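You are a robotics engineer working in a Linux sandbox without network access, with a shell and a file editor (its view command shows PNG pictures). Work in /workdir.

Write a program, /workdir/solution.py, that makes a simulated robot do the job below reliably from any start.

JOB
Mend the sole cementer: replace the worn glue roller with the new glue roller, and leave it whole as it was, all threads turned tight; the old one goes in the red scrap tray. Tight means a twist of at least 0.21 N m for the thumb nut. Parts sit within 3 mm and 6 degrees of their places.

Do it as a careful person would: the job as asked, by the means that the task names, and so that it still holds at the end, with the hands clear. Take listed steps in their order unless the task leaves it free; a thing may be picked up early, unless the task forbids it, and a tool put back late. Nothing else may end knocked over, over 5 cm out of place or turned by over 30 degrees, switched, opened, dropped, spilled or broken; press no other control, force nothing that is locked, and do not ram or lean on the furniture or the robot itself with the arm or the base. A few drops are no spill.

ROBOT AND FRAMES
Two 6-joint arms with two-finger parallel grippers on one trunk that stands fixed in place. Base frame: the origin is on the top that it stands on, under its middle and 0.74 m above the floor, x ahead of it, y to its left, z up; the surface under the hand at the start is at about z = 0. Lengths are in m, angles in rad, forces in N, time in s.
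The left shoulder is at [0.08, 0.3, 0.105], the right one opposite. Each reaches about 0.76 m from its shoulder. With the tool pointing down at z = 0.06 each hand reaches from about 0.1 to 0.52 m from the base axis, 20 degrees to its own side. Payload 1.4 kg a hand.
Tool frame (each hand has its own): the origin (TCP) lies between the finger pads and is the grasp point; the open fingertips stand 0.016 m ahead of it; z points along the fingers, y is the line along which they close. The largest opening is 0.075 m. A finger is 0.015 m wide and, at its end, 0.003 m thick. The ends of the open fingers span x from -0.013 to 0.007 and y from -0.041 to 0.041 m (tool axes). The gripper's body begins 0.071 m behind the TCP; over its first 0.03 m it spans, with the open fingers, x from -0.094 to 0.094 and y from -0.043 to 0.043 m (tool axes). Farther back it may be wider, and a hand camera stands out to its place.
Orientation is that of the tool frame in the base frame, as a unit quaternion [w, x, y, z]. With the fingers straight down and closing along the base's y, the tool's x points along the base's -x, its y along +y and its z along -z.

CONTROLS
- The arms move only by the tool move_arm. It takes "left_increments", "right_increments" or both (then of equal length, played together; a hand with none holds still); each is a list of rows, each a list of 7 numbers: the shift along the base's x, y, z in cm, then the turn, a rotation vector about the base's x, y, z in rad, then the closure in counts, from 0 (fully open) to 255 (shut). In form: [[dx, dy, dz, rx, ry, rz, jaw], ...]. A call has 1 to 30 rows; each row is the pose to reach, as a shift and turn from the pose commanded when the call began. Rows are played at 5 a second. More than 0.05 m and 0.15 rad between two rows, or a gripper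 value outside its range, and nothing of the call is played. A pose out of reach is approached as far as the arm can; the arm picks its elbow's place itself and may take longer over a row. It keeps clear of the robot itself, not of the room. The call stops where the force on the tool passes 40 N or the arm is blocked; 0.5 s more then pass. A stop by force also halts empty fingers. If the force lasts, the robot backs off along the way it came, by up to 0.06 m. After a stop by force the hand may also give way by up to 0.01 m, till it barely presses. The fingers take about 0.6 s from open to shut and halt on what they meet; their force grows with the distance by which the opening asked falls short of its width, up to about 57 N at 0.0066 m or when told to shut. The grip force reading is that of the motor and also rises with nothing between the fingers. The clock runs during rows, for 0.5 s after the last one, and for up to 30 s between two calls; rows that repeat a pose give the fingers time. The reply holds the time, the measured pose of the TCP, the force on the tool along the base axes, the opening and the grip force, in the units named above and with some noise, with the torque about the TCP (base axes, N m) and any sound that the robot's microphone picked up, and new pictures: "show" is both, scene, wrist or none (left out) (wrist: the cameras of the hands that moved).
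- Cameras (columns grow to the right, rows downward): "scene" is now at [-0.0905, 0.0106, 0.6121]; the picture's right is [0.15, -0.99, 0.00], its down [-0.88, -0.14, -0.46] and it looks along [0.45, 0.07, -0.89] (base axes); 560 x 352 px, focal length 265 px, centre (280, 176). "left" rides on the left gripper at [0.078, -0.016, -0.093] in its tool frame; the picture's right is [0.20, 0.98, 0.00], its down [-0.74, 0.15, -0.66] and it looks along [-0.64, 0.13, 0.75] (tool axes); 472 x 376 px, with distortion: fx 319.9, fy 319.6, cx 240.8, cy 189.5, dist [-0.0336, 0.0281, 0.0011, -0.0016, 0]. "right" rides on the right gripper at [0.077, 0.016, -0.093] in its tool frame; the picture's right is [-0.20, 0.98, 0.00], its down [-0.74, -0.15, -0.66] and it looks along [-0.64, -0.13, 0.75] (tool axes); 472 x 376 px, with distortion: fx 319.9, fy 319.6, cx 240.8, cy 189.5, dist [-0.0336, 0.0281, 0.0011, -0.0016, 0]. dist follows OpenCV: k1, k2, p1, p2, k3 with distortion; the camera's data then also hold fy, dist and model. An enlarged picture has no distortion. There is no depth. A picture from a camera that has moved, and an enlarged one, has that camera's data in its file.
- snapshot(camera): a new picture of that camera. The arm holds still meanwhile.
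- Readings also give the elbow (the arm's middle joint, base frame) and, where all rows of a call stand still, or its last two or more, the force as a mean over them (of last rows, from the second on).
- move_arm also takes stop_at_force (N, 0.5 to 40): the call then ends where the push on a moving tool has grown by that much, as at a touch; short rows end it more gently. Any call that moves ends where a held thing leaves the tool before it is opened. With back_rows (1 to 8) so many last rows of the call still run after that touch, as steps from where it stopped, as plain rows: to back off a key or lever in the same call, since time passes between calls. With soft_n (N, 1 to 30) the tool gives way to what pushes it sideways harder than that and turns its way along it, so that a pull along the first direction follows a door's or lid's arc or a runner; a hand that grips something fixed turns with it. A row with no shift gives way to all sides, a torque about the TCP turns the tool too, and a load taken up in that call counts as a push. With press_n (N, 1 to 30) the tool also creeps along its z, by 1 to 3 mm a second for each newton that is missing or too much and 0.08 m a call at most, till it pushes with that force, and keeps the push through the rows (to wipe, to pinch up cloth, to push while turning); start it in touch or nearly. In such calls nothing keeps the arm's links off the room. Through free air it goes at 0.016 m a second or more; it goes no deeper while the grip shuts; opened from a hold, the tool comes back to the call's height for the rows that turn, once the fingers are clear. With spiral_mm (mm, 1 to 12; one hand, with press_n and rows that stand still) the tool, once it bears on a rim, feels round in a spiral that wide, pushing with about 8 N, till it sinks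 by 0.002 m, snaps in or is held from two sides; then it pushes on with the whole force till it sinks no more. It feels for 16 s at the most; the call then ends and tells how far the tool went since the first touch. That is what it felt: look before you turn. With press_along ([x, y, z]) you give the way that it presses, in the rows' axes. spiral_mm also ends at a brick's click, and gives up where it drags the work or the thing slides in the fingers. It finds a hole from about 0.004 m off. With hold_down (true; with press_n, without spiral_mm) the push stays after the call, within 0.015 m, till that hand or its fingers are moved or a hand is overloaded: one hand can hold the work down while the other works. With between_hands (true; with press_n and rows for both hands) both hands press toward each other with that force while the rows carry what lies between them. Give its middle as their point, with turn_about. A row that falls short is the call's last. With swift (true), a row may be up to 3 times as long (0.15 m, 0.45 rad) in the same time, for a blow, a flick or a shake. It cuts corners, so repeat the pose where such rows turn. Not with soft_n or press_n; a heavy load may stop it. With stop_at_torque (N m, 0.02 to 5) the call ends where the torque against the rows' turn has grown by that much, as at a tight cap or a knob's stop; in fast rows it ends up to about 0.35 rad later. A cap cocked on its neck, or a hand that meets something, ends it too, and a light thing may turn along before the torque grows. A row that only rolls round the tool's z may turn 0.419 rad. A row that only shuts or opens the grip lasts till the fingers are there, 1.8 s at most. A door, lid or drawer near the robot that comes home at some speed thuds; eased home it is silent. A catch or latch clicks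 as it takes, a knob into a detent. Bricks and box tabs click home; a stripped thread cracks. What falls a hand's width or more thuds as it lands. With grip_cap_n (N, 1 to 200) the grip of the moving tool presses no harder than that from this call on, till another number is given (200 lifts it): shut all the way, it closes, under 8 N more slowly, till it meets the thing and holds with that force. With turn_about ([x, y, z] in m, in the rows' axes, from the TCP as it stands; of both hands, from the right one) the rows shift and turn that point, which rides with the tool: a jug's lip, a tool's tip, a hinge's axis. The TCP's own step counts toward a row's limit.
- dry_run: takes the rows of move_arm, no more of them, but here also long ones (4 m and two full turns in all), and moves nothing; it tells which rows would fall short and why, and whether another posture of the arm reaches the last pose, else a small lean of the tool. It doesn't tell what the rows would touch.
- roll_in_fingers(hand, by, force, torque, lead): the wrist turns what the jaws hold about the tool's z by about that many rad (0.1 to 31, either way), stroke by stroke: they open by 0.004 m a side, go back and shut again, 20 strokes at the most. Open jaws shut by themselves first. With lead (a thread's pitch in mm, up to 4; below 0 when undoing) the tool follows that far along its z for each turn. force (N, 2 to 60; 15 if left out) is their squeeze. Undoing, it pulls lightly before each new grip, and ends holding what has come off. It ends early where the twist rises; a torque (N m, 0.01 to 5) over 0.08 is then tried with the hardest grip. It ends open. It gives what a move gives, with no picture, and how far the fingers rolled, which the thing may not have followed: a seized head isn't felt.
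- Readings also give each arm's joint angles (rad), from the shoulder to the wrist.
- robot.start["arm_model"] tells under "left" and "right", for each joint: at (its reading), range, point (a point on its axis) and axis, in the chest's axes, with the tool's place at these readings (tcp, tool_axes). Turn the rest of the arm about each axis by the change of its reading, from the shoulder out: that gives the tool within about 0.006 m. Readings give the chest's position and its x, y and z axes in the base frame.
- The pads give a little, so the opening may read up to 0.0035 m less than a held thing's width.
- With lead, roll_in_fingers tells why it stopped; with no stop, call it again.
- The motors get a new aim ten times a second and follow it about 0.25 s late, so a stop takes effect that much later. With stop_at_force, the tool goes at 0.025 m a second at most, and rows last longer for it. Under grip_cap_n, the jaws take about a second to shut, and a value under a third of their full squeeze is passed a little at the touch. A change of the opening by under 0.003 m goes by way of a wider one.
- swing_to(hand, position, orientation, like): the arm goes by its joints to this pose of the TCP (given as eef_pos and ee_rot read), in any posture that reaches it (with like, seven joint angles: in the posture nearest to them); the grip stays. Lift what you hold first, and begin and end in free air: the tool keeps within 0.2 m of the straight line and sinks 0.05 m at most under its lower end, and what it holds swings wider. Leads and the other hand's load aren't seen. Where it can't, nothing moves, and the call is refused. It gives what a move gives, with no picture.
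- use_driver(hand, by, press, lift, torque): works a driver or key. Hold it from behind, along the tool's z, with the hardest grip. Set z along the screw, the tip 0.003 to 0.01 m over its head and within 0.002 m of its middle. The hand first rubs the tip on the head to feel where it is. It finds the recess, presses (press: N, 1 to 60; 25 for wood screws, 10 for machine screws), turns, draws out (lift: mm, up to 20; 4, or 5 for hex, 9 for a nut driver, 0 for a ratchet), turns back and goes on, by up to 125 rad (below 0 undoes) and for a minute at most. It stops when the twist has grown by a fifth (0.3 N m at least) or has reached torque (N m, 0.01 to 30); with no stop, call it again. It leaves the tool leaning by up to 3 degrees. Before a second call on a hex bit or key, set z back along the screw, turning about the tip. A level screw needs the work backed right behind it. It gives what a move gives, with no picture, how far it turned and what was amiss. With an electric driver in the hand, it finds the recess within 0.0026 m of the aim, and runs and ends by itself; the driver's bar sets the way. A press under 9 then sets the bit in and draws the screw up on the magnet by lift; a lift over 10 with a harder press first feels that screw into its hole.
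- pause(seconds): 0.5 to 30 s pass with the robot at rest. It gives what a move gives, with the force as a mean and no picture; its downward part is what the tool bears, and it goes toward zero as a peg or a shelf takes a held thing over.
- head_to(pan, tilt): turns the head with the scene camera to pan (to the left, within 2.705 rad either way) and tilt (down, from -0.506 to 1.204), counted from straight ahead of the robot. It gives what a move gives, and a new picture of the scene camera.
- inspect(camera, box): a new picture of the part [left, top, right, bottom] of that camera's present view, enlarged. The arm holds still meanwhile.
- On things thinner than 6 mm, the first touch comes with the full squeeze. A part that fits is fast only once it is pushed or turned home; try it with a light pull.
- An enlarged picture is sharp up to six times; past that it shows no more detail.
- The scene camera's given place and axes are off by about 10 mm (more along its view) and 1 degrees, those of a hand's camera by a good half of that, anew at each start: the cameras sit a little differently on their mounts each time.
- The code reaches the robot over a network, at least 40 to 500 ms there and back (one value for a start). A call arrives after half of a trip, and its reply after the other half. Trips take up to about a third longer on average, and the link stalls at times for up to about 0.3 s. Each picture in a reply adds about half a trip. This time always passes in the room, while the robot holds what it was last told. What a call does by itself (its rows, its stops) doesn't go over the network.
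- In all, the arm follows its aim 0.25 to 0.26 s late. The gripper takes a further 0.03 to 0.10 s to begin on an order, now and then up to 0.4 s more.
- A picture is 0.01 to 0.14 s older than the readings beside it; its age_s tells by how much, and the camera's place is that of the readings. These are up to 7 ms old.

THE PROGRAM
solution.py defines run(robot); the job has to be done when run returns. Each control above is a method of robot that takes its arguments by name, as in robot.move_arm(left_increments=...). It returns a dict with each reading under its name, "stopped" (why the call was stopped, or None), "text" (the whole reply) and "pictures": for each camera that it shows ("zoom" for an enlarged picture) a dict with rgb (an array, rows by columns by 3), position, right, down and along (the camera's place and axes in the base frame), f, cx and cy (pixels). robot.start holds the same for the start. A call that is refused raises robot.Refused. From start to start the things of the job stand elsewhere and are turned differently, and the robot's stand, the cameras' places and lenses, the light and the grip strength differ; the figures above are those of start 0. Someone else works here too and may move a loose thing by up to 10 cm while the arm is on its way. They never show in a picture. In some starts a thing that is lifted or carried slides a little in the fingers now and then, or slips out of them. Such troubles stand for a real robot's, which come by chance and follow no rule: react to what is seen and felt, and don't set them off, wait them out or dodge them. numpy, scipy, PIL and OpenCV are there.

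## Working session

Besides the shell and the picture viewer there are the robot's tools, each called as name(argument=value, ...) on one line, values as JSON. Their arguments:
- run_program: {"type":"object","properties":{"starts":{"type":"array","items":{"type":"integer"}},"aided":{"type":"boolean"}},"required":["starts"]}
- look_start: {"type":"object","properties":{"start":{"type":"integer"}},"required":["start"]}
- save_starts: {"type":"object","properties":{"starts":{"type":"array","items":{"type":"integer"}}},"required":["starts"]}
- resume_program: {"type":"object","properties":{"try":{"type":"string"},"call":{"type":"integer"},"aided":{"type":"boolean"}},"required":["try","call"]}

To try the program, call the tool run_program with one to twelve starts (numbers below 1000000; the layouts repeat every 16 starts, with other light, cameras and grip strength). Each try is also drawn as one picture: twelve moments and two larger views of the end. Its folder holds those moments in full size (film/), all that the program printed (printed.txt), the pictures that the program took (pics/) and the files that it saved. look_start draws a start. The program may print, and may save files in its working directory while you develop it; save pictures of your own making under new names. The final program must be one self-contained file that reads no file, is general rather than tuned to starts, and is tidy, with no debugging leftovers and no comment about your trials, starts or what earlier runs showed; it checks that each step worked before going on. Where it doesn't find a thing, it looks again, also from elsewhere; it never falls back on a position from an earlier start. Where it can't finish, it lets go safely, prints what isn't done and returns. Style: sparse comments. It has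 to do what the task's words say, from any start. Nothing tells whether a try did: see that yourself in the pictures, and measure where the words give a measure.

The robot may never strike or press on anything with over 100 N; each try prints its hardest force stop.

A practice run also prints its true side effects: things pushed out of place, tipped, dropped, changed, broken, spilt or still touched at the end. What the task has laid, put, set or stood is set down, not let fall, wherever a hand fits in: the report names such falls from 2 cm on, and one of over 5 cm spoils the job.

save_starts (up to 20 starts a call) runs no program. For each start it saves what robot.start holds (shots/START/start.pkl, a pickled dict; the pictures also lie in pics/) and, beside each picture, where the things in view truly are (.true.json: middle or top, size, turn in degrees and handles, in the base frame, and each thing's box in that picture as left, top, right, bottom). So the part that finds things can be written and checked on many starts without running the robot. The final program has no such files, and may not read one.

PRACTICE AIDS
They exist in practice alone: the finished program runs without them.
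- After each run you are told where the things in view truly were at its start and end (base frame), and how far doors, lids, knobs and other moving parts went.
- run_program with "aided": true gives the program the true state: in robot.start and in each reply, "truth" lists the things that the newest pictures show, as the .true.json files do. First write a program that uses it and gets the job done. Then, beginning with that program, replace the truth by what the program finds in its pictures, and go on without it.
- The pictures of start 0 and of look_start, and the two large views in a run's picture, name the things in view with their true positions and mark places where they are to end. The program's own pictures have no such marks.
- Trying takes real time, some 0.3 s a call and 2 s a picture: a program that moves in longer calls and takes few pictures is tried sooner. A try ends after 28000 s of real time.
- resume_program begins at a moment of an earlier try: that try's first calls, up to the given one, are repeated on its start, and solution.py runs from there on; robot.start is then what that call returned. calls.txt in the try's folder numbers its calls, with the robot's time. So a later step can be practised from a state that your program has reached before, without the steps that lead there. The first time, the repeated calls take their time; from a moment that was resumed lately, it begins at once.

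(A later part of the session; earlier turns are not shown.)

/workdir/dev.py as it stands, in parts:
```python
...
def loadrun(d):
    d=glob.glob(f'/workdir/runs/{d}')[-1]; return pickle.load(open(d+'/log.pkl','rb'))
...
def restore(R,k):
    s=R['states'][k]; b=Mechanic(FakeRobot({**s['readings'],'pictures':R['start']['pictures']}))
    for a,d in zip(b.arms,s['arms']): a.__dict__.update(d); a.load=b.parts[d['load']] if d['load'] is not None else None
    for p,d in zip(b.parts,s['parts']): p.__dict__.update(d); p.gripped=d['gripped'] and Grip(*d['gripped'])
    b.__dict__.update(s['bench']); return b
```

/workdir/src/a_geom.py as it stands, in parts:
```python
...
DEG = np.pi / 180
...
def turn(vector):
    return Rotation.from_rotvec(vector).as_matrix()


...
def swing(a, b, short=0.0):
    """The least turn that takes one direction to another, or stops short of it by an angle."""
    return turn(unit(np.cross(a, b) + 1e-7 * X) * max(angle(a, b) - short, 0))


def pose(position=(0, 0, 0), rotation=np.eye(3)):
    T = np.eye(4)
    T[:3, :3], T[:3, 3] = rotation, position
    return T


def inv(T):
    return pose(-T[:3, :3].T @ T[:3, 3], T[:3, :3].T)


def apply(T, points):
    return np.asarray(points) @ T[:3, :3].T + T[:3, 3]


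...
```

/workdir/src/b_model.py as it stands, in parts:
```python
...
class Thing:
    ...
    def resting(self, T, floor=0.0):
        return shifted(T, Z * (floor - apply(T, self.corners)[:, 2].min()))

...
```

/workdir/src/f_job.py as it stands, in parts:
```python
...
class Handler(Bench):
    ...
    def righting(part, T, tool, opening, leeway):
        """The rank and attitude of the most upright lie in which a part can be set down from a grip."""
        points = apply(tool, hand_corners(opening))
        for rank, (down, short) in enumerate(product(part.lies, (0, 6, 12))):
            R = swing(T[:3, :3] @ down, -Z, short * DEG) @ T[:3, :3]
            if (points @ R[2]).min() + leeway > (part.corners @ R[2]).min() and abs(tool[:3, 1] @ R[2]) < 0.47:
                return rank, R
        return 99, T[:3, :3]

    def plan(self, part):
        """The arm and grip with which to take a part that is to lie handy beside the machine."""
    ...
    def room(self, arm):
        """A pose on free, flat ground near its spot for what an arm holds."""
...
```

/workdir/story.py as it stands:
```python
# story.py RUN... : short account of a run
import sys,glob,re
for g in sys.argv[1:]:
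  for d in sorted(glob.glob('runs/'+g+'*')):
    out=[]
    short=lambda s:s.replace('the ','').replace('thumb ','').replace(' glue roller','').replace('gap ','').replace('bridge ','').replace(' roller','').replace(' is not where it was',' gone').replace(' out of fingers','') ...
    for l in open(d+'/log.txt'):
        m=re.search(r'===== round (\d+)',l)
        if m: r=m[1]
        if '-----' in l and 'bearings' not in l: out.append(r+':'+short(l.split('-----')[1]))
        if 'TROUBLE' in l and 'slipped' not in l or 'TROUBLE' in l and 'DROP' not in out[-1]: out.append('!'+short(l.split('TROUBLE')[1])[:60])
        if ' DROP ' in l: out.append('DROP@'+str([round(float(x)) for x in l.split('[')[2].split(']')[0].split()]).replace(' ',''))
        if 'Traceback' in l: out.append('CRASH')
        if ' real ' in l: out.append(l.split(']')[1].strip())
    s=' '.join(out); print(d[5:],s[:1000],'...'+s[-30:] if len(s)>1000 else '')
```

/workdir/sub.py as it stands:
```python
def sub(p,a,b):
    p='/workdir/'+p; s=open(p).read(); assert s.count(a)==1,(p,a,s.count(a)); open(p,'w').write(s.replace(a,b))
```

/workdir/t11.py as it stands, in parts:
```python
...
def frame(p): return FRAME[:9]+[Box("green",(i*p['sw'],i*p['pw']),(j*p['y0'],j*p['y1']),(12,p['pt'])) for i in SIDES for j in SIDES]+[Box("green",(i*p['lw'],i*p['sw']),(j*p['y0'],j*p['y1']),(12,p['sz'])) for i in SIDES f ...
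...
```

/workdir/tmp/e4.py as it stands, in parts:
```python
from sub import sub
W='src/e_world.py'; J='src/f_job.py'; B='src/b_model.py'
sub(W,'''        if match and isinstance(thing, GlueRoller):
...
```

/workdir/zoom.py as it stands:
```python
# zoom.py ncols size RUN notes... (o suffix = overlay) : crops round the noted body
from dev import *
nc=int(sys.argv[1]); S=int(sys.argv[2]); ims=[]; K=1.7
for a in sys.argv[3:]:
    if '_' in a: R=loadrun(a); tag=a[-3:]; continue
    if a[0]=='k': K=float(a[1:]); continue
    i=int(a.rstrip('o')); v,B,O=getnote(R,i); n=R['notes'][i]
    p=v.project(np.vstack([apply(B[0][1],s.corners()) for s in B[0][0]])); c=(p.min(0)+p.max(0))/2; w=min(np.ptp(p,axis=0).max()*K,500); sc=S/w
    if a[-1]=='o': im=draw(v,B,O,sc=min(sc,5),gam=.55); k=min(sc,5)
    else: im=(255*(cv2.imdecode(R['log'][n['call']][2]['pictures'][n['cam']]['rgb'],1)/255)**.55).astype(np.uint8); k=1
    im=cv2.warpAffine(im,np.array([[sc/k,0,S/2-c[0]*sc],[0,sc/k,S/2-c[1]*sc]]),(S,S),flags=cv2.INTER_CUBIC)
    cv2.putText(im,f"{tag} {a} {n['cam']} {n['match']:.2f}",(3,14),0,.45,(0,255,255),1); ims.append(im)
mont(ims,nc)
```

run_program(starts=[212,213,214,215,216,217,218,219,220,221,222,223], aided=true)

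```text
start 212: the program ran to its end; ended at 2842 s after 1570 calls; force stops 0; side effects: none; picture: runs/019_start212/film.png
truly, at the start (base frame, m): new glue roller middle [0.269, -0.206, 0.03], turned -90.0 degrees; bridge plate middle [0.175, 0.07, 0.132], turned -90.0 degrees; gap block middle [0.175, -0.014, 0.094], turned -90.0 degrees; gap block middle [0.175, 0.154, 0.094], turned 90.0 degrees; thumb nut middle [0.151, 0.004, 0.134], turned -90.0 degrees; thumb nut middle [0.199, 0.136, 0.134], turned -90.0 degrees; worn glue roller middle [0.175, 0.074, 0.052], turned -90.0 degrees; red scrap tray top [0.379, 0.39, 0.004], turned -106.0 degrees; scrap tray middle [0.379, 0.39, 0.018], turned -106.0 degrees; leaflet middle [0.511, -0.029, 0.133], turned -81.0 degrees
truly, at the end (base frame, m): new glue roller middle [0.175, 0.074, 0.052], turned -90.0 degrees; pressure roller middle [0.176, 0.07, 0.098], turned -90.0 degrees; bridge plate middle [0.175, 0.07, 0.132], turned -90.0 degrees; gap block middle [0.174, -0.014, 0.094], turned -91.0 degrees; gap block middle [0.175, 0.154, 0.094], turned 90.0 degrees; thumb nut middle [0.151, 0.004, 0.133], turned -76.0 degrees; thumb nut middle [0.199, 0.136, 0.133], turned -101.0 degrees; worn glue roller middle [0.374, 0.388, 0.026], turned 74.0 degrees; red scrap tray top [0.379, 0.39, 0.004], turned -106.0 degrees; scrap tray middle [0.379, 0.39, 0.018], turned -106.0 degrees; heel block middle [-0.05, 0.29, 0.032], turned 179.0 degrees; leaflet middle [0.511, -0.029, 0.133], turned -81.0 degrees
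The glue roller is replaced, both thumb nuts are tight and the worn roller lies in the scrap tray.

start 213: the program ran to its end; ended at 1799 s after 945 calls; force stops 0; side effects: none; picture: runs/019_start213/film.png
truly, at the start (base frame, m): new glue roller middle [0.269, -0.206, 0.03], turned -90.0 degrees; bridge plate middle [0.175, 0.07, 0.132], turned -90.0 degrees; gap block middle [0.175, -0.014, 0.094], turned -90.0 degrees; gap block middle [0.175, 0.154, 0.094], turned 90.0 degrees; thumb nut middle [0.151, 0.004, 0.134], turned -90.0 degrees; thumb nut middle [0.199, 0.136, 0.134], turned -90.0 degrees; worn glue roller middle [0.175, 0.074, 0.052], turned -90.0 degrees; red scrap tray top [0.245, 0.396, 0.004], turned -96.0 degrees; leaflet middle [0.504, 0.167, 0.133], turned -86.0 degrees; scrap tray middle [0.245, 0.396, 0.018], turned -96.0 degrees
truly, at the end (base frame, m): new glue roller middle [0.175, 0.075, 0.052], turned -90.0 degrees; pressure roller middle [0.175, 0.071, 0.098], turned -90.0 degrees; bridge plate middle [0.176, 0.069, 0.132], turned -90.0 degrees; gap block middle [0.174, -0.014, 0.094], turned -90.0 degrees; gap block middle [0.176, 0.155, 0.094], turned 90.0 degrees; thumb nut middle [0.151, 0.004, 0.133], turned -113.0 degrees; thumb nut middle [0.199, 0.136, 0.133], turned -20.0 degrees; worn glue roller middle [0.238, 0.396, 0.026], turned 84.0 degrees; red scrap tray top [0.245, 0.396, 0.004], turned -96.0 degrees; scrap tray middle [0.245, 0.396, 0.018], turned -96.0 degrees; leaflet middle [0.504, 0.167, 0.133], turned -86.0 degrees; heel block middle [-0.05, 0.29, 0.032], turned 179.0 degrees
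The glue roller is replaced, both thumb nuts are tight and the worn roller lies in the scrap tray.

start 214: the program ran to its end; ended at 1692 s after 849 calls; force stops 0; side effects: none; picture: runs/019_start214/film.png
truly, at the start (base frame, m): new glue roller middle [0.269, -0.206, 0.03], turned -90.0 degrees; bridge plate middle [0.175, 0.07, 0.132], turned -90.0 degrees; gap block middle [0.175, -0.014, 0.094], turned -90.0 degrees; gap block middle [0.175, 0.154, 0.094], turned 90.0 degrees; thumb nut middle [0.151, 0.004, 0.134], turned -90.0 degrees; thumb nut middle [0.199, 0.136, 0.134], turned -90.0 degrees; worn glue roller middle [0.175, 0.074, 0.052], turned -90.0 degrees; red scrap tray top [0.281, 0.352, 0.004], turned -88.0 degrees; scrap tray middle [0.281, 0.352, 0.018], turned -88.0 degrees; leaflet middle [0.499, 0.072, 0.133], turned -86.0 degrees; heel block middle [-0.05, 0.29, 0.032], turned 179.0 degrees
truly, at the end (base frame, m): new glue roller middle [0.175, 0.074, 0.052], turned -90.0 degrees; pressure roller middle [0.175, 0.07, 0.098], turned -90.0 degrees; bridge plate middle [0.176, 0.071, 0.132], turned -90.0 degrees; gap block middle [0.176, -0.015, 0.094], turned -90.0 degrees; gap block middle [0.176, 0.155, 0.094], turned 90.0 degrees; thumb nut middle [0.151, 0.004, 0.133], turned -134.0 degrees; thumb nut middle [0.199, 0.136, 0.133], turned -82.0 degrees; worn glue roller middle [0.285, 0.347, 0.026], turned 92.0 degrees; red scrap tray top [0.281, 0.352, 0.004], turned -88.0 degrees; scrap tray middle [0.281, 0.352, 0.018], turned -88.0 degrees; leaflet middle [0.499, 0.072, 0.133], turned -86.0 degrees; heel block middle [-0.05, 0.29, 0.032], turned 179.0 degrees
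The glue roller is replaced, both thumb nuts are tight and the worn roller lies in the scrap tray.

start 215: the program ran to its end; ended at 1710 s after 907 calls; force stops 0; side effects: none; picture: runs/019_start215/film.png
truly, at the start (base frame, m): new glue roller middle [0.269, -0.206, 0.03], turned -90.0 degrees; bridge plate middle [0.175, 0.07, 0.132], turned -90.0 degrees; gap block middle [0.175, -0.014, 0.094], turned -90.0 degrees; gap block middle [0.175, 0.154, 0.094], turned 90.0 degrees; thumb nut middle [0.151, 0.004, 0.134], turned -90.0 degrees; thumb nut middle [0.199, 0.136, 0.134], turned -90.0 degrees; worn glue roller middle [0.175, 0.074, 0.052], turned -90.0 degrees; scrap tray middle [0.262, 0.409, 0.018], turned -92.0 degrees; leaflet middle [0.519, 0.105, 0.133], turned -93.0 degrees
truly, at the end (base frame, m): new glue roller middle [0.176, 0.074, 0.052], turned -90.0 degrees; pressure roller middle [0.175, 0.071, 0.098], turned -90.0 degrees; bridge plate middle [0.176, 0.07, 0.132], turned -90.0 degrees; gap block middle [0.175, -0.013, 0.094], turned -90.0 degrees; gap block middle [0.175, 0.155, 0.094], turned 90.0 degrees; thumb nut middle [0.151, 0.004, 0.133], turned -88.0 degrees; thumb nut middle [0.199, 0.136, 0.133], turned -99.0 degrees; worn glue roller middle [0.262, 0.41, 0.026], turned 89.0 degrees; red scrap tray top [0.262, 0.409, 0.004], turned -92.0 degrees; scrap tray middle [0.262, 0.409, 0.018], turned -92.0 degrees; leaflet middle [0.519, 0.105, 0.133], turned -93.0 degrees; heel block middle [-0.05, 0.29, 0.032], turned 179.0 degrees
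The glue roller is replaced, both thumb nuts are tight and the worn roller lies in the scrap tray.

start 216: the program ran to its end; ended at 1570 s after 932 calls; force stops 0; side effects: none; picture: runs/019_start216/film.png
truly, at the start (base frame, m): new glue roller middle [0.269, -0.206, 0.03], turned -90.0 degrees; bridge plate middle [0.175, 0.07, 0.132], turned -90.0 degrees; gap block middle [0.175, -0.014, 0.094], turned -90.0 degrees; gap block middle [0.175, 0.154, 0.094], turned 90.0 degrees; thumb nut middle [0.151, 0.004, 0.134], turned -90.0 degrees; thumb nut middle [0.199, 0.136, 0.134], turned -90.0 degrees; worn glue roller middle [0.175, 0.074, 0.052], turned -90.0 degrees; red scrap tray top [0.338, 0.359, 0.004], turned -102.0 degrees; scrap tray middle [0.338, 0.359, 0.018], turned -102.0 degrees; leaflet middle [0.539, 0.144, 0.133], turned -90.0 degrees
truly, at the end (base frame, m): new glue roller middle [0.175, 0.073, 0.052], turned -90.0 degrees; pressure roller middle [0.174, 0.071, 0.098], turned -90.0 degrees; bridge plate middle [0.176, 0.07, 0.132], turned -90.0 degrees; gap block middle [0.175, -0.014, 0.094], turned -90.0 degrees; gap block middle [0.175, 0.155, 0.094], turned 90.0 degrees; thumb nut middle [0.151, 0.004, 0.133], turned -177.0 degrees; thumb nut middle [0.199, 0.136, 0.133], turned -75.0 degrees; worn glue roller middle [0.339, 0.357, 0.026], turned 78.0 degrees; red scrap tray top [0.338, 0.359, 0.004], turned -102.0 degrees; scrap tray middle [0.338, 0.359, 0.018], turned -102.0 degrees; leaflet middle [0.539, 0.144, 0.133], turned -90.0 degrees; heel block middle [-0.05, 0.29, 0.032], turned 179.0 degrees
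The glue roller is replaced, both thumb nuts are tight and the worn roller lies in the scrap tray.

start 217: the program ran to its end; ended at 1851 s after 925 calls; force stops 0; side effects: none; picture: runs/019_start217/film.png
truly, at the start (base frame, m): new glue roller middle [0.269, -0.206, 0.03], turned -90.0 degrees; bridge plate middle [0.175, 0.07, 0.132], turned -90.0 degrees; gap block middle [0.175, -0.014, 0.094], turned -90.0 degrees; gap block middle [0.175, 0.154, 0.094], turned 90.0 degrees; thumb nut middle [0.151, 0.004, 0.134], turned -90.0 degrees; thumb nut middle [0.199, 0.136, 0.134], turned -90.0 degrees; worn glue roller middle [0.175, 0.074, 0.052], turned -90.0 degrees; red scrap tray top [0.232, 0.4, 0.004], turned -68.0 degrees; scrap tray middle [0.232, 0.4, 0.018], turned -68.0 degrees; leaflet middle [0.495, 0.121, 0.133], turned -83.0 degrees; heel block middle [-0.05, 0.29, 0.032], turned 179.0 degrees
truly, at the end (base frame, m): new glue roller middle [0.176, 0.073, 0.052], turned -90.0 degrees; pressure roller middle [0.175, 0.07, 0.098], turned -90.0 degrees; bridge plate middle [0.176, 0.07, 0.132], turned -90.0 degrees; gap block middle [0.176, -0.014, 0.094], turned -90.0 degrees; gap block middle [0.175, 0.155, 0.094], turned 90.0 degrees; thumb nut middle [0.151, 0.004, 0.133], turned -97.0 degrees; thumb nut middle [0.199, 0.136, 0.133], turned -81.0 degrees; worn glue roller middle [0.229, 0.43, 0.026], turned 108.0 degrees; scrap tray middle [0.227, 0.437, 0.018], turned -73.0 degrees; leaflet middle [0.495, 0.121, 0.133], turned -83.0 degrees; heel block middle [-0.05, 0.29, 0.032], turned 179.0 degrees
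The glue roller is replaced, both thumb nuts are tight and the worn roller lies in the scrap tray.

start 218: the program ran to its end; ended at 3117 s after 1192 calls; force stops 0; side effects: none; picture: runs/019_start218/film.png
truly, at the start (base frame, m): new glue roller middle [0.269, -0.206, 0.03], turned -90.0 degrees; bridge plate middle [0.175, 0.07, 0.132], turned -90.0 degrees; gap block middle [0.175, -0.014, 0.094], turned -90.0 degrees; gap block middle [0.175, 0.154, 0.094], turned 90.0 degrees; thumb nut middle [0.151, 0.004, 0.134], turned -90.0 degrees; thumb nut middle [0.199, 0.136, 0.134], turned -90.0 degrees; worn glue roller middle [0.175, 0.074, 0.052], turned -90.0 degrees; red scrap tray top [0.309, 0.386, 0.004], turned -113.0 degrees; scrap tray middle [0.309, 0.386, 0.018], turned -113.0 degrees; leaflet middle [0.531, 0.008, 0.133], turned -90.0 degrees
truly, at the end (base frame, m): new glue roller middle [0.175, 0.073, 0.052], turned -90.0 degrees; pressure roller middle [0.175, 0.071, 0.098], turned -90.0 degrees; bridge plate middle [0.176, 0.07, 0.132], turned -90.0 degrees; gap block middle [0.175, -0.014, 0.094], turned -90.0 degrees; gap block middle [0.175, 0.155, 0.094], turned 90.0 degrees; thumb nut middle [0.151, 0.004, 0.133], turned -24.0 degrees; thumb nut middle [0.199, 0.136, 0.133], turned -24.0 degrees; worn glue roller middle [0.304, 0.385, 0.026], turned 68.0 degrees; scrap tray middle [0.31, 0.387, 0.018], turned -113.0 degrees; heel block middle [-0.05, 0.29, 0.032], turned 179.0 degrees; leaflet middle [0.531, 0.008, 0.133], turned -90.0 degrees
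The glue roller is replaced, both thumb nuts are tight and the worn roller lies in the scrap tray.

start 219: the program ran to its end; ended at 2182 s after 1052 calls; force stops 1, the hardest at 44 N; side effects: none; picture: runs/019_start219/film.png
truly, at the start (base frame, m): new glue roller middle [0.269, -0.206, 0.03], turned -90.0 degrees; bridge plate middle [0.175, 0.07, 0.132], turned -90.0 degrees; gap block middle [0.175, -0.014, 0.094], turned -90.0 degrees; gap block middle [0.175, 0.154, 0.094], turned 90.0 degrees; thumb nut middle [0.151, 0.004, 0.134], turned -90.0 degrees; thumb nut middle [0.199, 0.136, 0.134], turned -90.0 degrees; worn glue roller middle [0.175, 0.074, 0.052], turned -90.0 degrees; red scrap tray top [0.248, 0.392, 0.004], turned -81.0 degrees; scrap tray middle [0.248, 0.392, 0.018], turned -81.0 degrees; leaflet middle [0.503, 0.14, 0.133], turned -83.0 degrees; heel block middle [-0.05, 0.29, 0.032], turned 179.0 degrees
truly, at the end (base frame, m): new glue roller middle [0.175, 0.075, 0.052], turned -90.0 degrees; pressure roller middle [0.175, 0.07, 0.098], turned -90.0 degrees; bridge plate middle [0.176, 0.069, 0.132], turned -90.0 degrees; gap block middle [0.175, -0.014, 0.094], turned -90.0 degrees; gap block middle [0.175, 0.155, 0.094], turned 90.0 degrees; thumb nut middle [0.151, 0.004, 0.133], turned -144.0 degrees; thumb nut middle [0.199, 0.136, 0.133], turned -84.0 degrees; worn glue roller middle [0.245, 0.385, 0.026], turned 99.0 degrees; red scrap tray top [0.248, 0.393, 0.004], turned -81.0 degrees; scrap tray middle [0.248, 0.393, 0.018], turned -81.0 degrees; leaflet middle [0.503, 0.14, 0.133], turned -83.0 degrees; heel block middle [-0.05, 0.29, 0.032], turned 179.0 degrees
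The glue roller is replaced, both thumb nuts are tight and the worn roller lies in the scrap tray.

start 220: the program ran to its end; ended at 1499 s after 800 calls; force stops 0; side effects: none; picture: runs/019_start220/film.png
truly, at the start (base frame, m): new glue roller middle [0.269, -0.206, 0.03], turned -90.0 degrees; bridge plate middle [0.175, 0.07, 0.132], turned -90.0 degrees; gap block middle [0.175, -0.014, 0.094], turned -90.0 degrees; gap block middle [0.175, 0.154, 0.094], turned 90.0 degrees; thumb nut middle [0.151, 0.004, 0.134], turned -90.0 degrees; thumb nut middle [0.199, 0.136, 0.134], turned -90.0 degrees; worn glue roller middle [0.175, 0.074, 0.052], turned -90.0 degrees; leaflet middle [0.532, 0.141, 0.133], turned -94.0 degrees; scrap tray middle [0.249, 0.405, 0.018], turned -107.0 degrees
truly, at the end (base frame, m): new glue roller middle [0.175, 0.073, 0.052], turned -90.0 degrees; pressure roller middle [0.174, 0.07, 0.098], turned -90.0 degrees; bridge plate middle [0.175, 0.069, 0.132], turned -90.0 degrees; gap block middle [0.176, -0.014, 0.094], turned -90.0 degrees; gap block middle [0.175, 0.155, 0.094], turned 90.0 degrees; thumb nut middle [0.151, 0.004, 0.133], turned -89.0 degrees; thumb nut middle [0.199, 0.136, 0.133], turned -84.0 degrees; worn glue roller middle [0.245, 0.403, 0.026], turned 74.0 degrees; red scrap tray top [0.25, 0.406, 0.004], turned -107.0 degrees; scrap tray middle [0.25, 0.406, 0.018], turned -107.0 degrees; leaflet middle [0.532, 0.141, 0.133], turned -94.0 degrees; heel block middle [-0.05, 0.29, 0.032], turned 179.0 degrees
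The glue roller is replaced, both thumb nuts are tight and the worn roller lies in the scrap tray.

start 221: the program ran to its end; ended at 1683 s after 825 calls; force stops 0; side effects: none; picture: runs/019_start221/film.png
truly, at the start (base frame, m): new glue roller middle [0.269, -0.206, 0.03], turned -90.0 degrees; bridge plate middle [0.175, 0.07, 0.132], turned -90.0 degrees; gap block middle [0.175, -0.014, 0.094], turned -90.0 degrees; gap block middle [0.175, 0.154, 0.094], turned 90.0 degrees; thumb nut middle [0.151, 0.004, 0.134], turned -90.0 degrees; thumb nut middle [0.199, 0.136, 0.134], turned -90.0 degrees; worn glue roller middle [0.175, 0.074, 0.052], turned -90.0 degrees; scrap tray middle [0.245, 0.425, 0.018], turned -73.0 degrees; leaflet middle [0.533, 0.007, 0.133], turned -86.0 degrees
truly, at the end (base frame, m): new glue roller middle [0.175, 0.075, 0.052], turned -90.0 degrees; pressure roller middle [0.175, 0.071, 0.1], turned -90.0 degrees; bridge plate middle [0.176, 0.07, 0.132], turned -90.0 degrees; gap block middle [0.176, -0.014, 0.094], turned -90.0 degrees; gap block middle [0.175, 0.153, 0.094], turned 90.0 degrees; thumb nut middle [0.151, 0.004, 0.133], turned -75.0 degrees; thumb nut middle [0.199, 0.136, 0.133], turned -85.0 degrees; worn glue roller middle [0.245, 0.415, 0.026], turned 107.0 degrees; red scrap tray top [0.245, 0.425, 0.004], turned -73.0 degrees; scrap tray middle [0.245, 0.425, 0.018], turned -73.0 degrees; heel block middle [-0.05, 0.29, 0.032], turned 179.0 degrees; leaflet middle [0.533, 0.007, 0.133], turned -86.0 degrees
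The glue roller is replaced, both thumb nuts are tight and the worn roller lies in the scrap tray.

start 222: the program ran to its end; ended at 5614 s after 2069 calls; force stops 0; side effects: none; picture: runs/019_start222/film.png
truly, at the start (base frame, m): new glue roller middle [0.269, -0.206, 0.03], turned -90.0 degrees; bridge plate middle [0.175, 0.07, 0.132], turned -90.0 degrees; gap block middle [0.175, -0.014, 0.094], turned -90.0 degrees; gap block middle [0.175, 0.154, 0.094], turned 90.0 degrees; thumb nut middle [0.151, 0.004, 0.134], turned -90.0 degrees; thumb nut middle [0.199, 0.136, 0.134], turned -90.0 degrees; worn glue roller middle [0.175, 0.074, 0.052], turned -90.0 degrees; red scrap tray top [0.312, 0.396, 0.004], turned -75.0 degrees; scrap tray middle [0.312, 0.396, 0.018], turned -75.0 degrees; leaflet middle [0.512, 0.038, 0.133], turned -87.0 degrees
truly, at the end (base frame, m): new glue roller middle [0.175, 0.075, 0.052], turned -90.0 degrees; pressure roller middle [0.167, -0.175, 0.017], turned -90.0 degrees; bridge plate middle [0.277, 0.068, 0.026], turned -90.0 degrees; gap block middle [0.175, -0.013, 0.094], turned -90.0 degrees; gap block middle [0.367, 0.171, 0.014], turned 143.0 degrees; thumb nut middle [0.348, -0.073, 0.008], turned -32.0 degrees; thumb nut middle [0.354, 0.023, 0.008], turned -116.0 degrees; worn glue roller middle [0.312, 0.398, 0.026], turned -75.0 degrees; red scrap tray top [0.312, 0.396, 0.004], turned -75.0 degrees; scrap tray middle [0.312, 0.396, 0.018], turned -75.0 degrees; heel block middle [-0.05, 0.29, 0.032], turned 179.0 degrees; leaflet middle [0.513, 0.036, 0.133], turned -87.0 degrees
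Not finished: too much went wrong. Not in place or not tight: gap block, pressure roller, bridge plate, thumb nut, thumb nut

start 223: the program ran to its end; ended at 2429 s after 952 calls; force stops 0; side effects: none; picture: runs/019_start223/film.png
truly, at the start (base frame, m): new glue roller middle [0.269, -0.206, 0.03], turned -90.0 degrees; bridge plate middle [0.175, 0.07, 0.132], turned -90.0 degrees; gap block middle [0.175, -0.014, 0.094], turned -90.0 degrees; gap block middle [0.175, 0.154, 0.094], turned 90.0 degrees; thumb nut middle [0.151, 0.004, 0.134], turned -90.0 degrees; thumb nut middle [0.199, 0.136, 0.134], turned -90.0 degrees; worn glue roller middle [0.175, 0.074, 0.052], turned -90.0 degrees; red scrap tray top [0.354, 0.397, 0.004], turned -70.0 degrees; scrap tray middle [0.354, 0.397, 0.018], turned -70.0 degrees; leaflet middle [0.515, -0.031, 0.133], turned -91.0 degrees
truly, at the end (base frame, m): new glue roller middle [0.176, 0.074, 0.052], turned -90.0 degrees; pressure roller middle [0.175, 0.071, 0.098], turned -90.0 degrees; bridge plate middle [0.175, 0.07, 0.132], turned -90.0 degrees; gap block middle [0.176, -0.015, 0.094], turned -90.0 degrees; gap block middle [0.176, 0.155, 0.094], turned 90.0 degrees; thumb nut middle [0.151, 0.004, 0.133], turned -124.0 degrees; thumb nut middle [0.199, 0.136, 0.133], turned -78.0 degrees; worn glue roller middle [0.363, 0.393, 0.026], turned 110.0 degrees; red scrap tray top [0.354, 0.397, 0.004], turned -70.0 degrees; scrap tray middle [0.354, 0.397, 0.018], turned -70.0 degrees; heel block middle [-0.05, 0.29, 0.032], turned 179.0 degrees; leaflet middle [0.515, -0.031, 0.133], turned -91.0 degrees
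The glue roller is replaced, both thumb nuts are tight and the worn roller lies in the scrap tray.
```

```bash
cd /workdir; cp -r src tmp/src_v5; python3 story.py 019
```

```text
019_start212 0:park nut 1:park nut 2:park plate 3:park pressure 4:park block 5:park block 6:scrap worn 7:fit new 8:fit block 9:fit block DROP@[227,158,179] 10:park block 11:park block 12:park block 13:park block 14:park block 15:park block 16:park block 17:park block 18:park block 19:park block 20:park block 21:park block 22:park block 23:park block 24:park block 25:park block 26:park block 27:park block 28:park block 29:park block 30:park block 31:park block 32:park block 33:fit block 34:fit pressure 35:fit plate 36:fit nut DROP@[199,137,141] !left arm was stopped: held thing left tool 37:fit nut 38:fit nut real 4894 cpu 568 
019_start213 0:park nut 1:park nut 2:park plate 3:park pressure 4:park block DROP@[299,115,88] 5:park block 6:park block 7:scrap worn 8:fit new 9:fit block 10:fit block !block gone 11:fit block 12:fit pressure 13:fit plate 14:fit nut DROP@[319,46,49] 15:park nut 16:fit nut 17:fit nut real 2921 cpu 184 
019_start214 0:park nut 1:park nut 2:park plate 3:park pressure 4:park block 5:park block 6:scrap worn 7:fit new 8:fit block 9:fit block DROP@[245,126,175] 10:park block 11:fit block 12:fit pressure 13:fit plate 14:fit nut 15:fit nut real 2710 cpu 158 
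019_start215 0:park nut 1:park nut 2:park plate 3:park pressure 4:park block 5:park block 6:scrap worn 7:fit new DROP@[276,-160,72] 8:fit new 9:fit block 10:fit block 11:fit pressure !pressure gone 12:fit pressure 13:fit plate 14:fit nut 15:fit nut real 2762 cpu 163 
019_start216 0:park nut 1:park nut 2:park plate DROP@[186,66,162] 3:park plate 4:park pressure 5:park block 6:park block 7:scrap worn DROP@[190,80,170] 8:scrap worn 9:fit new 10:fit block 11:fit block !block gone 12:fit block 13:fit pressure 14:fit plate 15:fit nut 16:fit nut real 2719 cpu 207 
019_start217 0:park nut 1:park nut 2:park plate !plate slipped 3:park pressure 4:park block !block slipped 5:park block DROP@[355,111,36] !left arm was stopped: held thing left tool 6:park block 7:scrap worn DROP@[262,238,110] 8:park worn !worn gone 9:park worn 10:scrap worn 11:fit new 12:fit block 13:fit block 14:fit pressure !pressure gone 15:fit pressure 16:fit plate 17:fit nut 18:fit nut real 3030 cpu 227 
019_start218 0:park nut 1:park nut 2:park plate 3:park pressure DROP@[202,-50,150] 4:park nut 5:park pressure !pressure lies where no hand can take it 6:park pressure !pressure lies where no hand can take it 7:park block 8:park block 9:park pressure 10:scrap worn 11:fit new 12:fit block 13:fit block 14:fit pressure 15:fit plate 16:fit nut DROP@[258,97,124] 17:park nut !nut gone 18:park nut 19:park nut 20:park nut 21:fit nut 22:fit nut real 5424 cpu 1180 
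019_start219 0:park nut 1:park nut 2:park plate 3:park pressure 4:park block DROP@[175,154,177] 5:park block 6:park block 7:scrap worn 8:fit new DROP@[274,-124,70] !right arm was stopped: held thing left tool !right arm was stopped: stopped in row 6 (right hand): force  !new slipped 11:fit new !fingers miss new 12:fit new !fingers miss new 13:fit new !fingers miss new 14:fit new !fingers miss new 15:park new 16:fit new 17:fit block 18:fit block 19:fit pressure 20:fit plate 21:fit nut 22:fit nut real 3502 cpu 258 
019_start220 0:park nut 1:park nut 2:park plate 3:park pressure 4:park block 5:park block 6:scrap worn 7:fit new 8:fit block 9:fit block 10:fit pressure 11:fit plate DROP@[267,64,130] 12:fit plate 13:fit nut 14:fit nut real 2440 cpu 145 
019_start221 0:park nut DROP@[338,-66,34] 1:park nut 2:park plate DROP@[175,71,155] 3:park plate 4:park pressure 5:park block 6:park block 7:scrap worn 8:fit new 9:fit block 10:fit block !block gone 11:fit block 12:fit pressure 13:fit plate 14:fit nut 15:fit nut real 2726 cpu 197 
019_start222 0:park nut 1:park nut 2:park plate 3:park pressure 4:park block 5:park block DROP@[210,-22,177] 6:park block !block gone !block gone 8:park block 9:park block 10:scrap worn 11:fit new 12:fit block 13:fit block DROP@[200,146,178] 14:park plate !plate lies where no hand can take it 15:park plate !plate lies where no hand can take it 16:park block 17:park block 18:park block 19:park block 20:park block 21:park block 22:park block 23:park block 24:park block 25:park block 26:park block 27:park block 28:park block 29:park block 30:park block 31:park block 32:park block 33:park block 34:park block 35:park block 36:park block !fingers miss block 37:park block 38:park block 39:park block 40:park block 41:park block 42:park block 43:park block 44:park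 block 45:park block 46:park block 47:park block 48:park block 49:park block real 10140 cpu 2893 
019_start223 0:park nut 1:park nut 2:park plate 3:park pressure 4:park block DROP@[246,120,153] 5:park block !block gone 6:park block !block gone 7:park block 8:park block 9:scrap worn 10:fit new 11:fit block 12:fit block 13:fit pressure 14:fit plate 15:fit nut 16:fit nut real 5050 cpu 1384 
```

```bash
cd /workdir; for s in 212 222; do echo $s; awk '/===== round 1[06] /{p=1} /===== round 22 /{p=0} p' runs/019_start$s/log.txt | grep -B1 -A0 -- "plan\|room\|=====" | grep -v "^--\|travel" | cut -c1-150 | sed 's/  */ /g' | head -32; done
```

```text
212
[501] ===== round 10 t=931.6
[528] ----- park gap block
[528] plan left cost 8.12 130 22 40 [ -0.3 0.8 -100. ]
[538] check gap block at [242.2 271.7 24.6] rot [-33.7 83.4 -3.7] err [-0.8 1.7 -1.4] true yaw/tilt 109.0 90
[538] room True -29.999999999999996 10.016675001984412 88.81059821876235
[547] check gap block at [356.5 198.7 10.2] rot [-13.8 89.9 -23.9] err [-0.5 1.7 -3.8] true yaw/tilt 83.0 90
[547] ===== round 11 t=1226.3
[555] ----- park gap block
[555] plan left cost 8.14 116 22 40 [ 1.3 14.4 -99. ]
[566] check gap block at [359.3 193.3 17.5] rot [-11.8 89. -21.7] err [ 1.3 -2.7 -6.5] true yaw/tilt 84.0 90
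[566] room True -29.999999999999996 20.133600254109417 52.10953054937474
[576] check gap block at [366.7 164.7 9.5] rot [-13.3 89.7 -24.2] err [-0.3 -0.3 -4.5] true yaw/tilt 83.0 90
[576] ===== round 12 t=1268.8
[584] ----- park gap block
[584] plan left cost 8.24 79 22 40 [ 2.3 21.3 -97.7]
[593] check gap block at [365.8 168.6 22.1] rot [-12. 89.5 -25.6] err [ 0.8 2.6 -1.9] true yaw/tilt 83.0 90
[593] room True -29.999999999999996 10.016675001984412 88.81059821876235
[603] check gap block at [356. 199.8 11.9] rot [-14. 89.3 -23.3] err [-0. 1.8 -2.1] true yaw/tilt 84.0 90
[603] ===== round 13 t=1309.1
[611] ----- park gap block
[611] plan left cost 8.16 118 22 40 [ 0.7 7.5 -99.7]
[621] check gap block at [357.4 194.9 22.4] rot [-13.9 89.6 -22.8] err [ 1.4 -2.1 -4.6] true yaw/tilt 84.0 90
[621] room True -29.999999999999996 20.133600254109417 75.85837018395337
[631] check gap block at [365.3 186.7 8.7] rot [-14.1 89.3 -24.7] err [ 0.3 -1.3 -5.3] true yaw/tilt 83.0 90
[631] ===== round 14 t=1349.2
[639] ----- park gap block
[639] plan left cost 8.28 114 22 40 [ 0.1 0.6 -100. ]
[651] check gap block at [365.2 185.9 24.9] rot [-14.4 89.5 -25.4] err [ 1.2 -2.1 -3.1] true yaw/tilt 83.0 90
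[651] room True -29.999999999999996 20.133600254109417 75.85837018395337
[661] check gap block at [365. 186.4 9.4] rot [-14.4 89.4 -25.5] err [ 0. -1.6 -4.6] true yaw/tilt 82.0 90
[661] ===== round 15 t=1392.8
[669] ----- park gap block
222
[475] ===== round 10 t=1407.8
[513] check worn glue roller at [311.8 401.9 25.5] rot [-0.3 -0.5 14.8] err [-0.2 3.9 -0.5] true yaw/tilt -75.0 12
[513] ===== round 11 t=1478.6
[569] check new glue roller at [175.4 74.4 52. ] rot [-0.2 -0.2 -0.2] err [ 0.4 -0.6 0. ] true yaw/tilt -90.0 7
[569] ===== round 12 t=1566.3
[613] check gap block at [175.1 -13.5 94.6] rot [ 0. -0. 179.9] err [ 0.1 -0.5 0.6] true yaw/tilt -90.0 0
[613] ===== round 13 t=1636.1
[639] TROUBLE the gap block slipped out of the fingers
[639] ===== round 14 t=1682.5
[662] TROUBLE the bridge plate lies where no hand can take it
[662] ===== round 15 t=1803.1
[672] TROUBLE the bridge plate lies where no hand can take it
[672] ===== round 16 t=1814.2
[684] ----- park gap block
[684] plan right cost 8.27 16 23 41 [-12.5 39. -91.2]
[700] check gap block at [232.4 72.5 79. ] rot [-98.7 -12.8 117.7] err [-0.6 0.5 -0. ] true yaw/tilt -104.0 80
[700] room True 0.0 41.075232580281586 -237.556795320023
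[712] check gap block at [ 389.8 -128.6 12.9] rot [-36.6 82.2 -0.6] err [-0.2 -4.6 -1.1] true yaw/tilt 114.0 90
[712] ===== round 17 t=1891.7
[731] ----- park gap block
[731] plan right cost 8.17 174 22 40 [ -5.9 13.4 -98.9]
[742] check gap block at [ 385.5 -127.8 19.8] rot [-36.6 82.2 -0.1] err [-2.5 -2.8 -3.2] true yaw/tilt 114.0 91
[742] room True 0.0 41.075232580281586 -237.556795320023
[752] check gap block at [ 388.1 -127.5 9.5] rot [-36.4 82.6 -0.9] err [-2.9 -2.5 -4.5] true yaw/tilt 113.0 90
[752] ===== round 18 t=2011.8
[770] ----- park gap block
[770] plan right cost 8.17 167 22 40 [ 10.5 -24.7 -96.3]
[780] check gap block at [ 385.8 -126.9 20.6] rot [-35.6 81.9 -1.5] err [-3.2 -1.9 -1.4] true yaw/tilt 113.0 90
[780] room True 29.999999999999996 30.45202934471429 -20.133600254109393
[790] check gap block at [381. 90.4 14.3] rot [-56.5 70. 23.2] err [3. 2.4 0.3] true yaw/tilt 144.0 90
[790] ===== round 19 t=2105.7
[811] ----- park gap block
```

```bash
cd /workdir; grep -h -A12 " plan " runs/01[89]*/log.txt | grep "plan\|seized gap" | awk '/plan/{w=$7;o=$8} /seized/{print w, $5}' | sort | uniq -c | awk '{printf "%s:%s x%s  ",$2,$3,$1}'; echo; awk '/===== round 11 /{p=1} /===== round 12 /{p=0} p' runs/019_start212/log.txt | grep "measure gap" | cut -c1-40 | tr '\n' ';';  awk '/===== round 29 /{p=1} /===== round 33 /{p=0} p' runs/019_start212/log.txt | grep -B1 -A0 -- "plan\|room\|=====" | grep -v "^--\|travel" | cut -c1-150 | sed 's/  */ /g'
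```

```text
22:0.0 x1  22:0.0213 x1  22:0.0215 x3  22:0.0216 x13  22:0.0217 x30  22:0.0219 x1  23:0.0223 x1  23:0.0224 x2  23:0.0225 x1  23:0.0226 x4  23:0.0227 x3  3:0.0026 x2  3:0.0027 x1  3:0.0029 x4  52:0.0515 x1  
[551] #219 measure gap block n=85 0.51 [;[557] #225 measure gap block n=65 0.67 [;[559] #227 measure gap block n=72 0.68 [;[561] #229 measure gap block n=102 0.60 ;[566] #231 measure gap block n=79 0.73 [;[568] #233 measure gap block n=80 0.64 [;[576] #235 measure gap block n=77 0.69 [;[1069] ===== round 29 t=1936.0
[1077] ----- park gap block
[1077] plan left cost 8.53 96 22 40 [ 16.2 -36.6 -91.6]
[1087] check gap block at [357.5 214.1 23.5] rot [-35.9 81.7 -1. ] err [0.5 1.1 0.5] true yaw/tilt 113.0 90
[1087] room True 0.0 10.016675001984412 102.65167257081758
[1096] check gap block at [358.7 212.6 13.4] rot [-36.2 82. -0.9] err [ 0.7 1.6 -0.6] true yaw/tilt 113.0 90
[1096] ===== round 30 t=1974.8
[1104] ----- park gap block
[1104] plan left cost 8.62 98 23 41 [ 19.6 -35.1 -91.6]
[1117] check gap block at [359.5 210.6 18.8] rot [-35.9 82.9 0.1] err [ 1.5 0.6 -2.2] true yaw/tilt 114.0 91
[1117] room True 0.0 10.016675001984412 102.65167257081758
[1128] check gap block at [359.6 211.2 11.2] rot [-35.8 81.9 -1. ] err [ 1.6 0.2 -2.8] true yaw/tilt 113.0 90
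[1128] ===== round 31 t=2015.7
[1136] ----- park gap block
[1136] plan left cost 8.77 103 22 40 [ 23.7 -53.3 -81.2]
[1147] check gap block at [357.9 212.4 23.3] rot [-35.3 82.8 -0.9] err [0.9 1.4 0.3] true yaw/tilt 113.0 90
[1147] room True 0.0 10.016675001984412 102.65167257081758
[1155] check gap block at [360. 212.6 14.3] rot [-35.1 81. -0.4] err [1. 2.6 0.3] true yaw/tilt 114.0 90
[1155] ===== round 32 t=2052.2
[1163] ----- park gap block
[1163] plan left cost 5.51 95 23 41 [-30.6 -52.6 -79.4]
[1175] check gap block at [360.4 211.5 20.2] rot [-36.5 80.1 -0.7] err [-0.6 0.5 -1.8] true yaw/tilt 114.0 90
[1175] room True -29.999999999999996 41.075232580281586 102.65167257081758
```

```bash
cd /workdir; python3 zoom.py 5 380 k1.5 019_start212 219 225 227 229 231 219o 225o 227o 229o 231o
```

```text
(no output)
```

View /workdir/tmp/a.png

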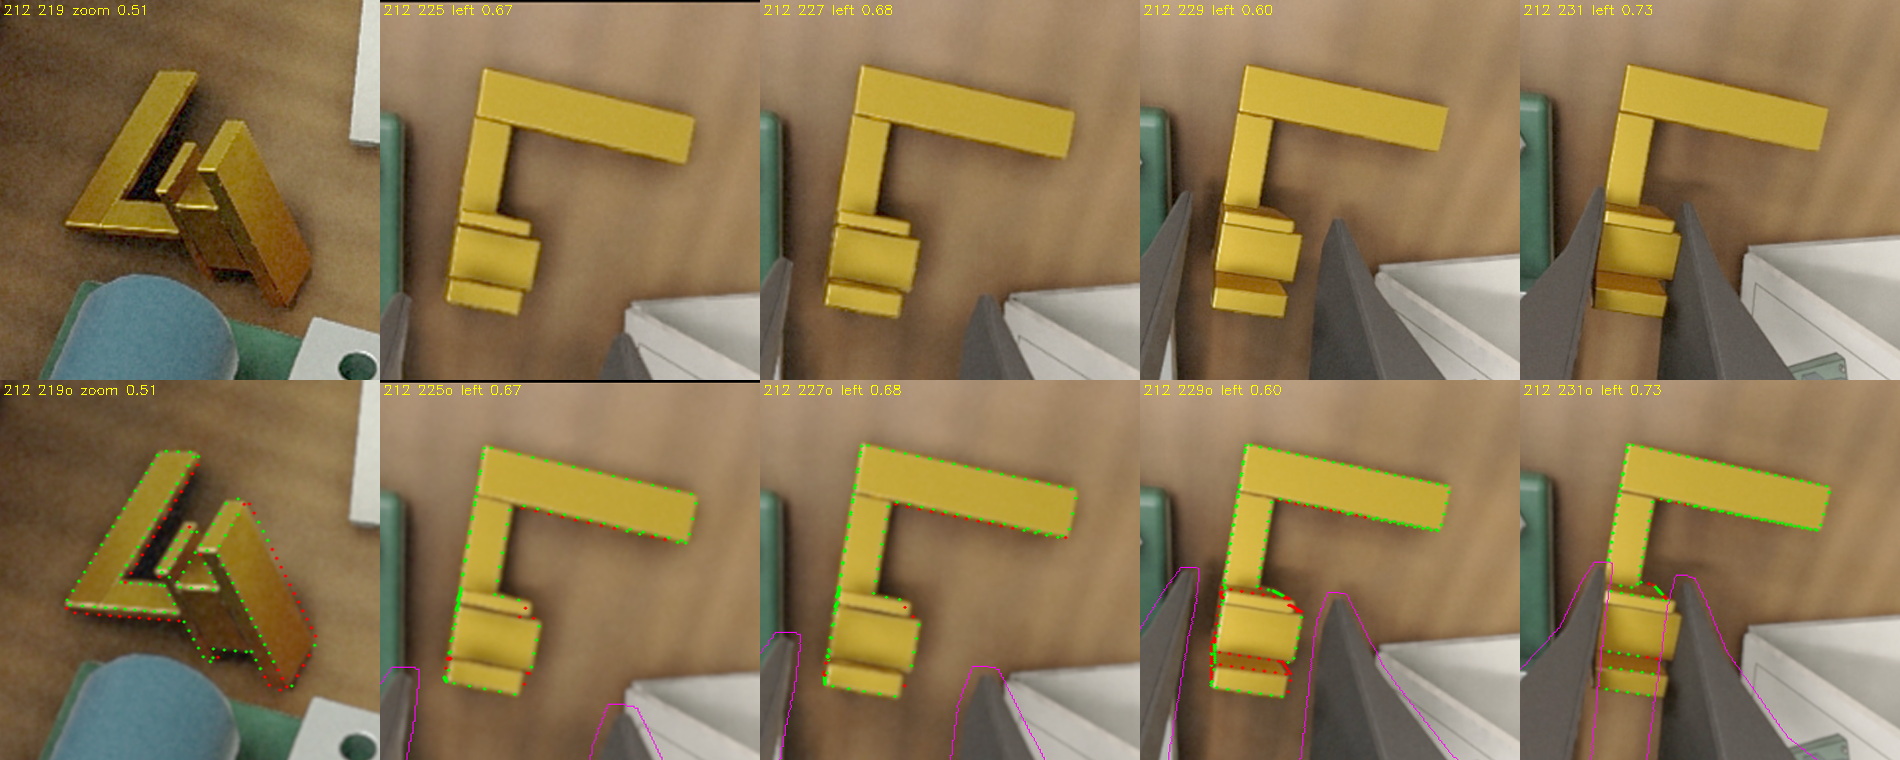

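```bash
cd /workdir; python3 - <<'EOF'
from sub import sub
sub('src/f_job.py','''        for rank, (down, short) in enumerate(product(part.lies, (0, 6, 12))):
''','''        ways = [*product(part.lies[:1], (0, 10, 20, 32)), *product(part.lies[1:], (0, 6, 12))]
        for rank, (down, short) in enumerate(ways):
''')
EOF
cat > t30.py <<'EOF'
from dev import *
import dev
R=loadrun('019_start212'); b=restore(R,12); dev.say=lambda *a:None
for part in [b.parts[int(i)] for i in sys.argv[1:]]:
  for down in part.lies[1:]:
    out=[]
    for yaw in range(0,360,45):
        part.handled=0; keep=part.T
        part.T=part.resting(pose(apply(b.frame.T,(*part.spot,0)),turn(Z*yaw*DEG)@swing(down,-Z)),.012*isinstance(part,Plate)); t=time.time()
        try:
            arm,g=b.plan(part); r,_=b.righting(part,part.T,g.tool,g.opening,-.001); r2,_=b.righting(part,part.T,g.tool,g.opening,.005)
            arm.load=part; part.held=inv(g.tool); part.gripped=g; t1=time.time(); T=b.room(arm)
            out.append('%s w%d r%d/%d %.0f+%.0fs'%(arm.name[0],g.width,r,r2,t1-t,time.time()-t1))
        except Trouble as e: out.append(str(e)[-12:])
        for a in b.arms: a.load=None
        part.T=keep
    print(part.name,down,' | '.join(out),flush=True)
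EOF
export OMP_NUM_THREADS=1; (python3 t30.py 11 > tmp/o2.txt &); python3 t30.py 8; cat tmp/o2.txt
```

```text
gap block [-0. -1. -0.] r w3 r0/0 1+1s | l w3 r2/2 1+0s | l w3 r3/3 1+0s | l w3 r3/3 1+0s | l w3 r0/0 1+0s | l w3 r0/0 1+0s | r w3 r1/1 1+1s | l w3 r0/0 1+0s
gap block [ 0.   -0.64  0.77] r w3 r4/4 1+0s | l w3 r4/4 1+0s | l w3 r4/4 1+0s | l w3 r4/4 0+0s | l w3 r3/3 1+0s | l w3 r4/4 1+0s | r w3 r4/4 1+0s | l w3 r4/4 1+0s
gap block [0.92 0.4  0.  ] l w23 r10/10 1+0s | l w23 r1/1 0+2s | l w23 r3/3 0+2s | r w23 r3/2 0+0s | l w23 r2/2 0+3s | r w23 r1/1 0+1s | l w22 r10/10 1+0s |  can take it
gap block [-0.92  0.4   0.  ] l w22 r13/13 0+0s | l w23 r1/1 0+1s | r w23 r1/1 0+3s | r w23 r2/2 1+3s | l w23 r13/13 0+1s | l w23 r13/13 0+0s | r w22 r13/13 1+1s | l w23 r2/2 1+1s
thumb nut [0. 1. 0.] l w29 r2/2 1+1s | l w29 r2/2 1+1s | l w29 r4/4 1+0s | l w29 r2/2 1+1s | r w29 r1/1 1+2s | l w29 r4/4 1+0s | l w29 r4/4 1+0s | l w29 r4/4 1+0s
thumb nut [-0. -1. -0.] r w29 r1/1 1+1s | l w29 r4/4 1+0s | l w29 r4/4 1+0s | l w29 r4/4 1+0s | l w29 r2/2 1+0s | l w29 r2/2 1+0s | l w29 r4/4 1+0s | l w29 r2/2 1+0s
```

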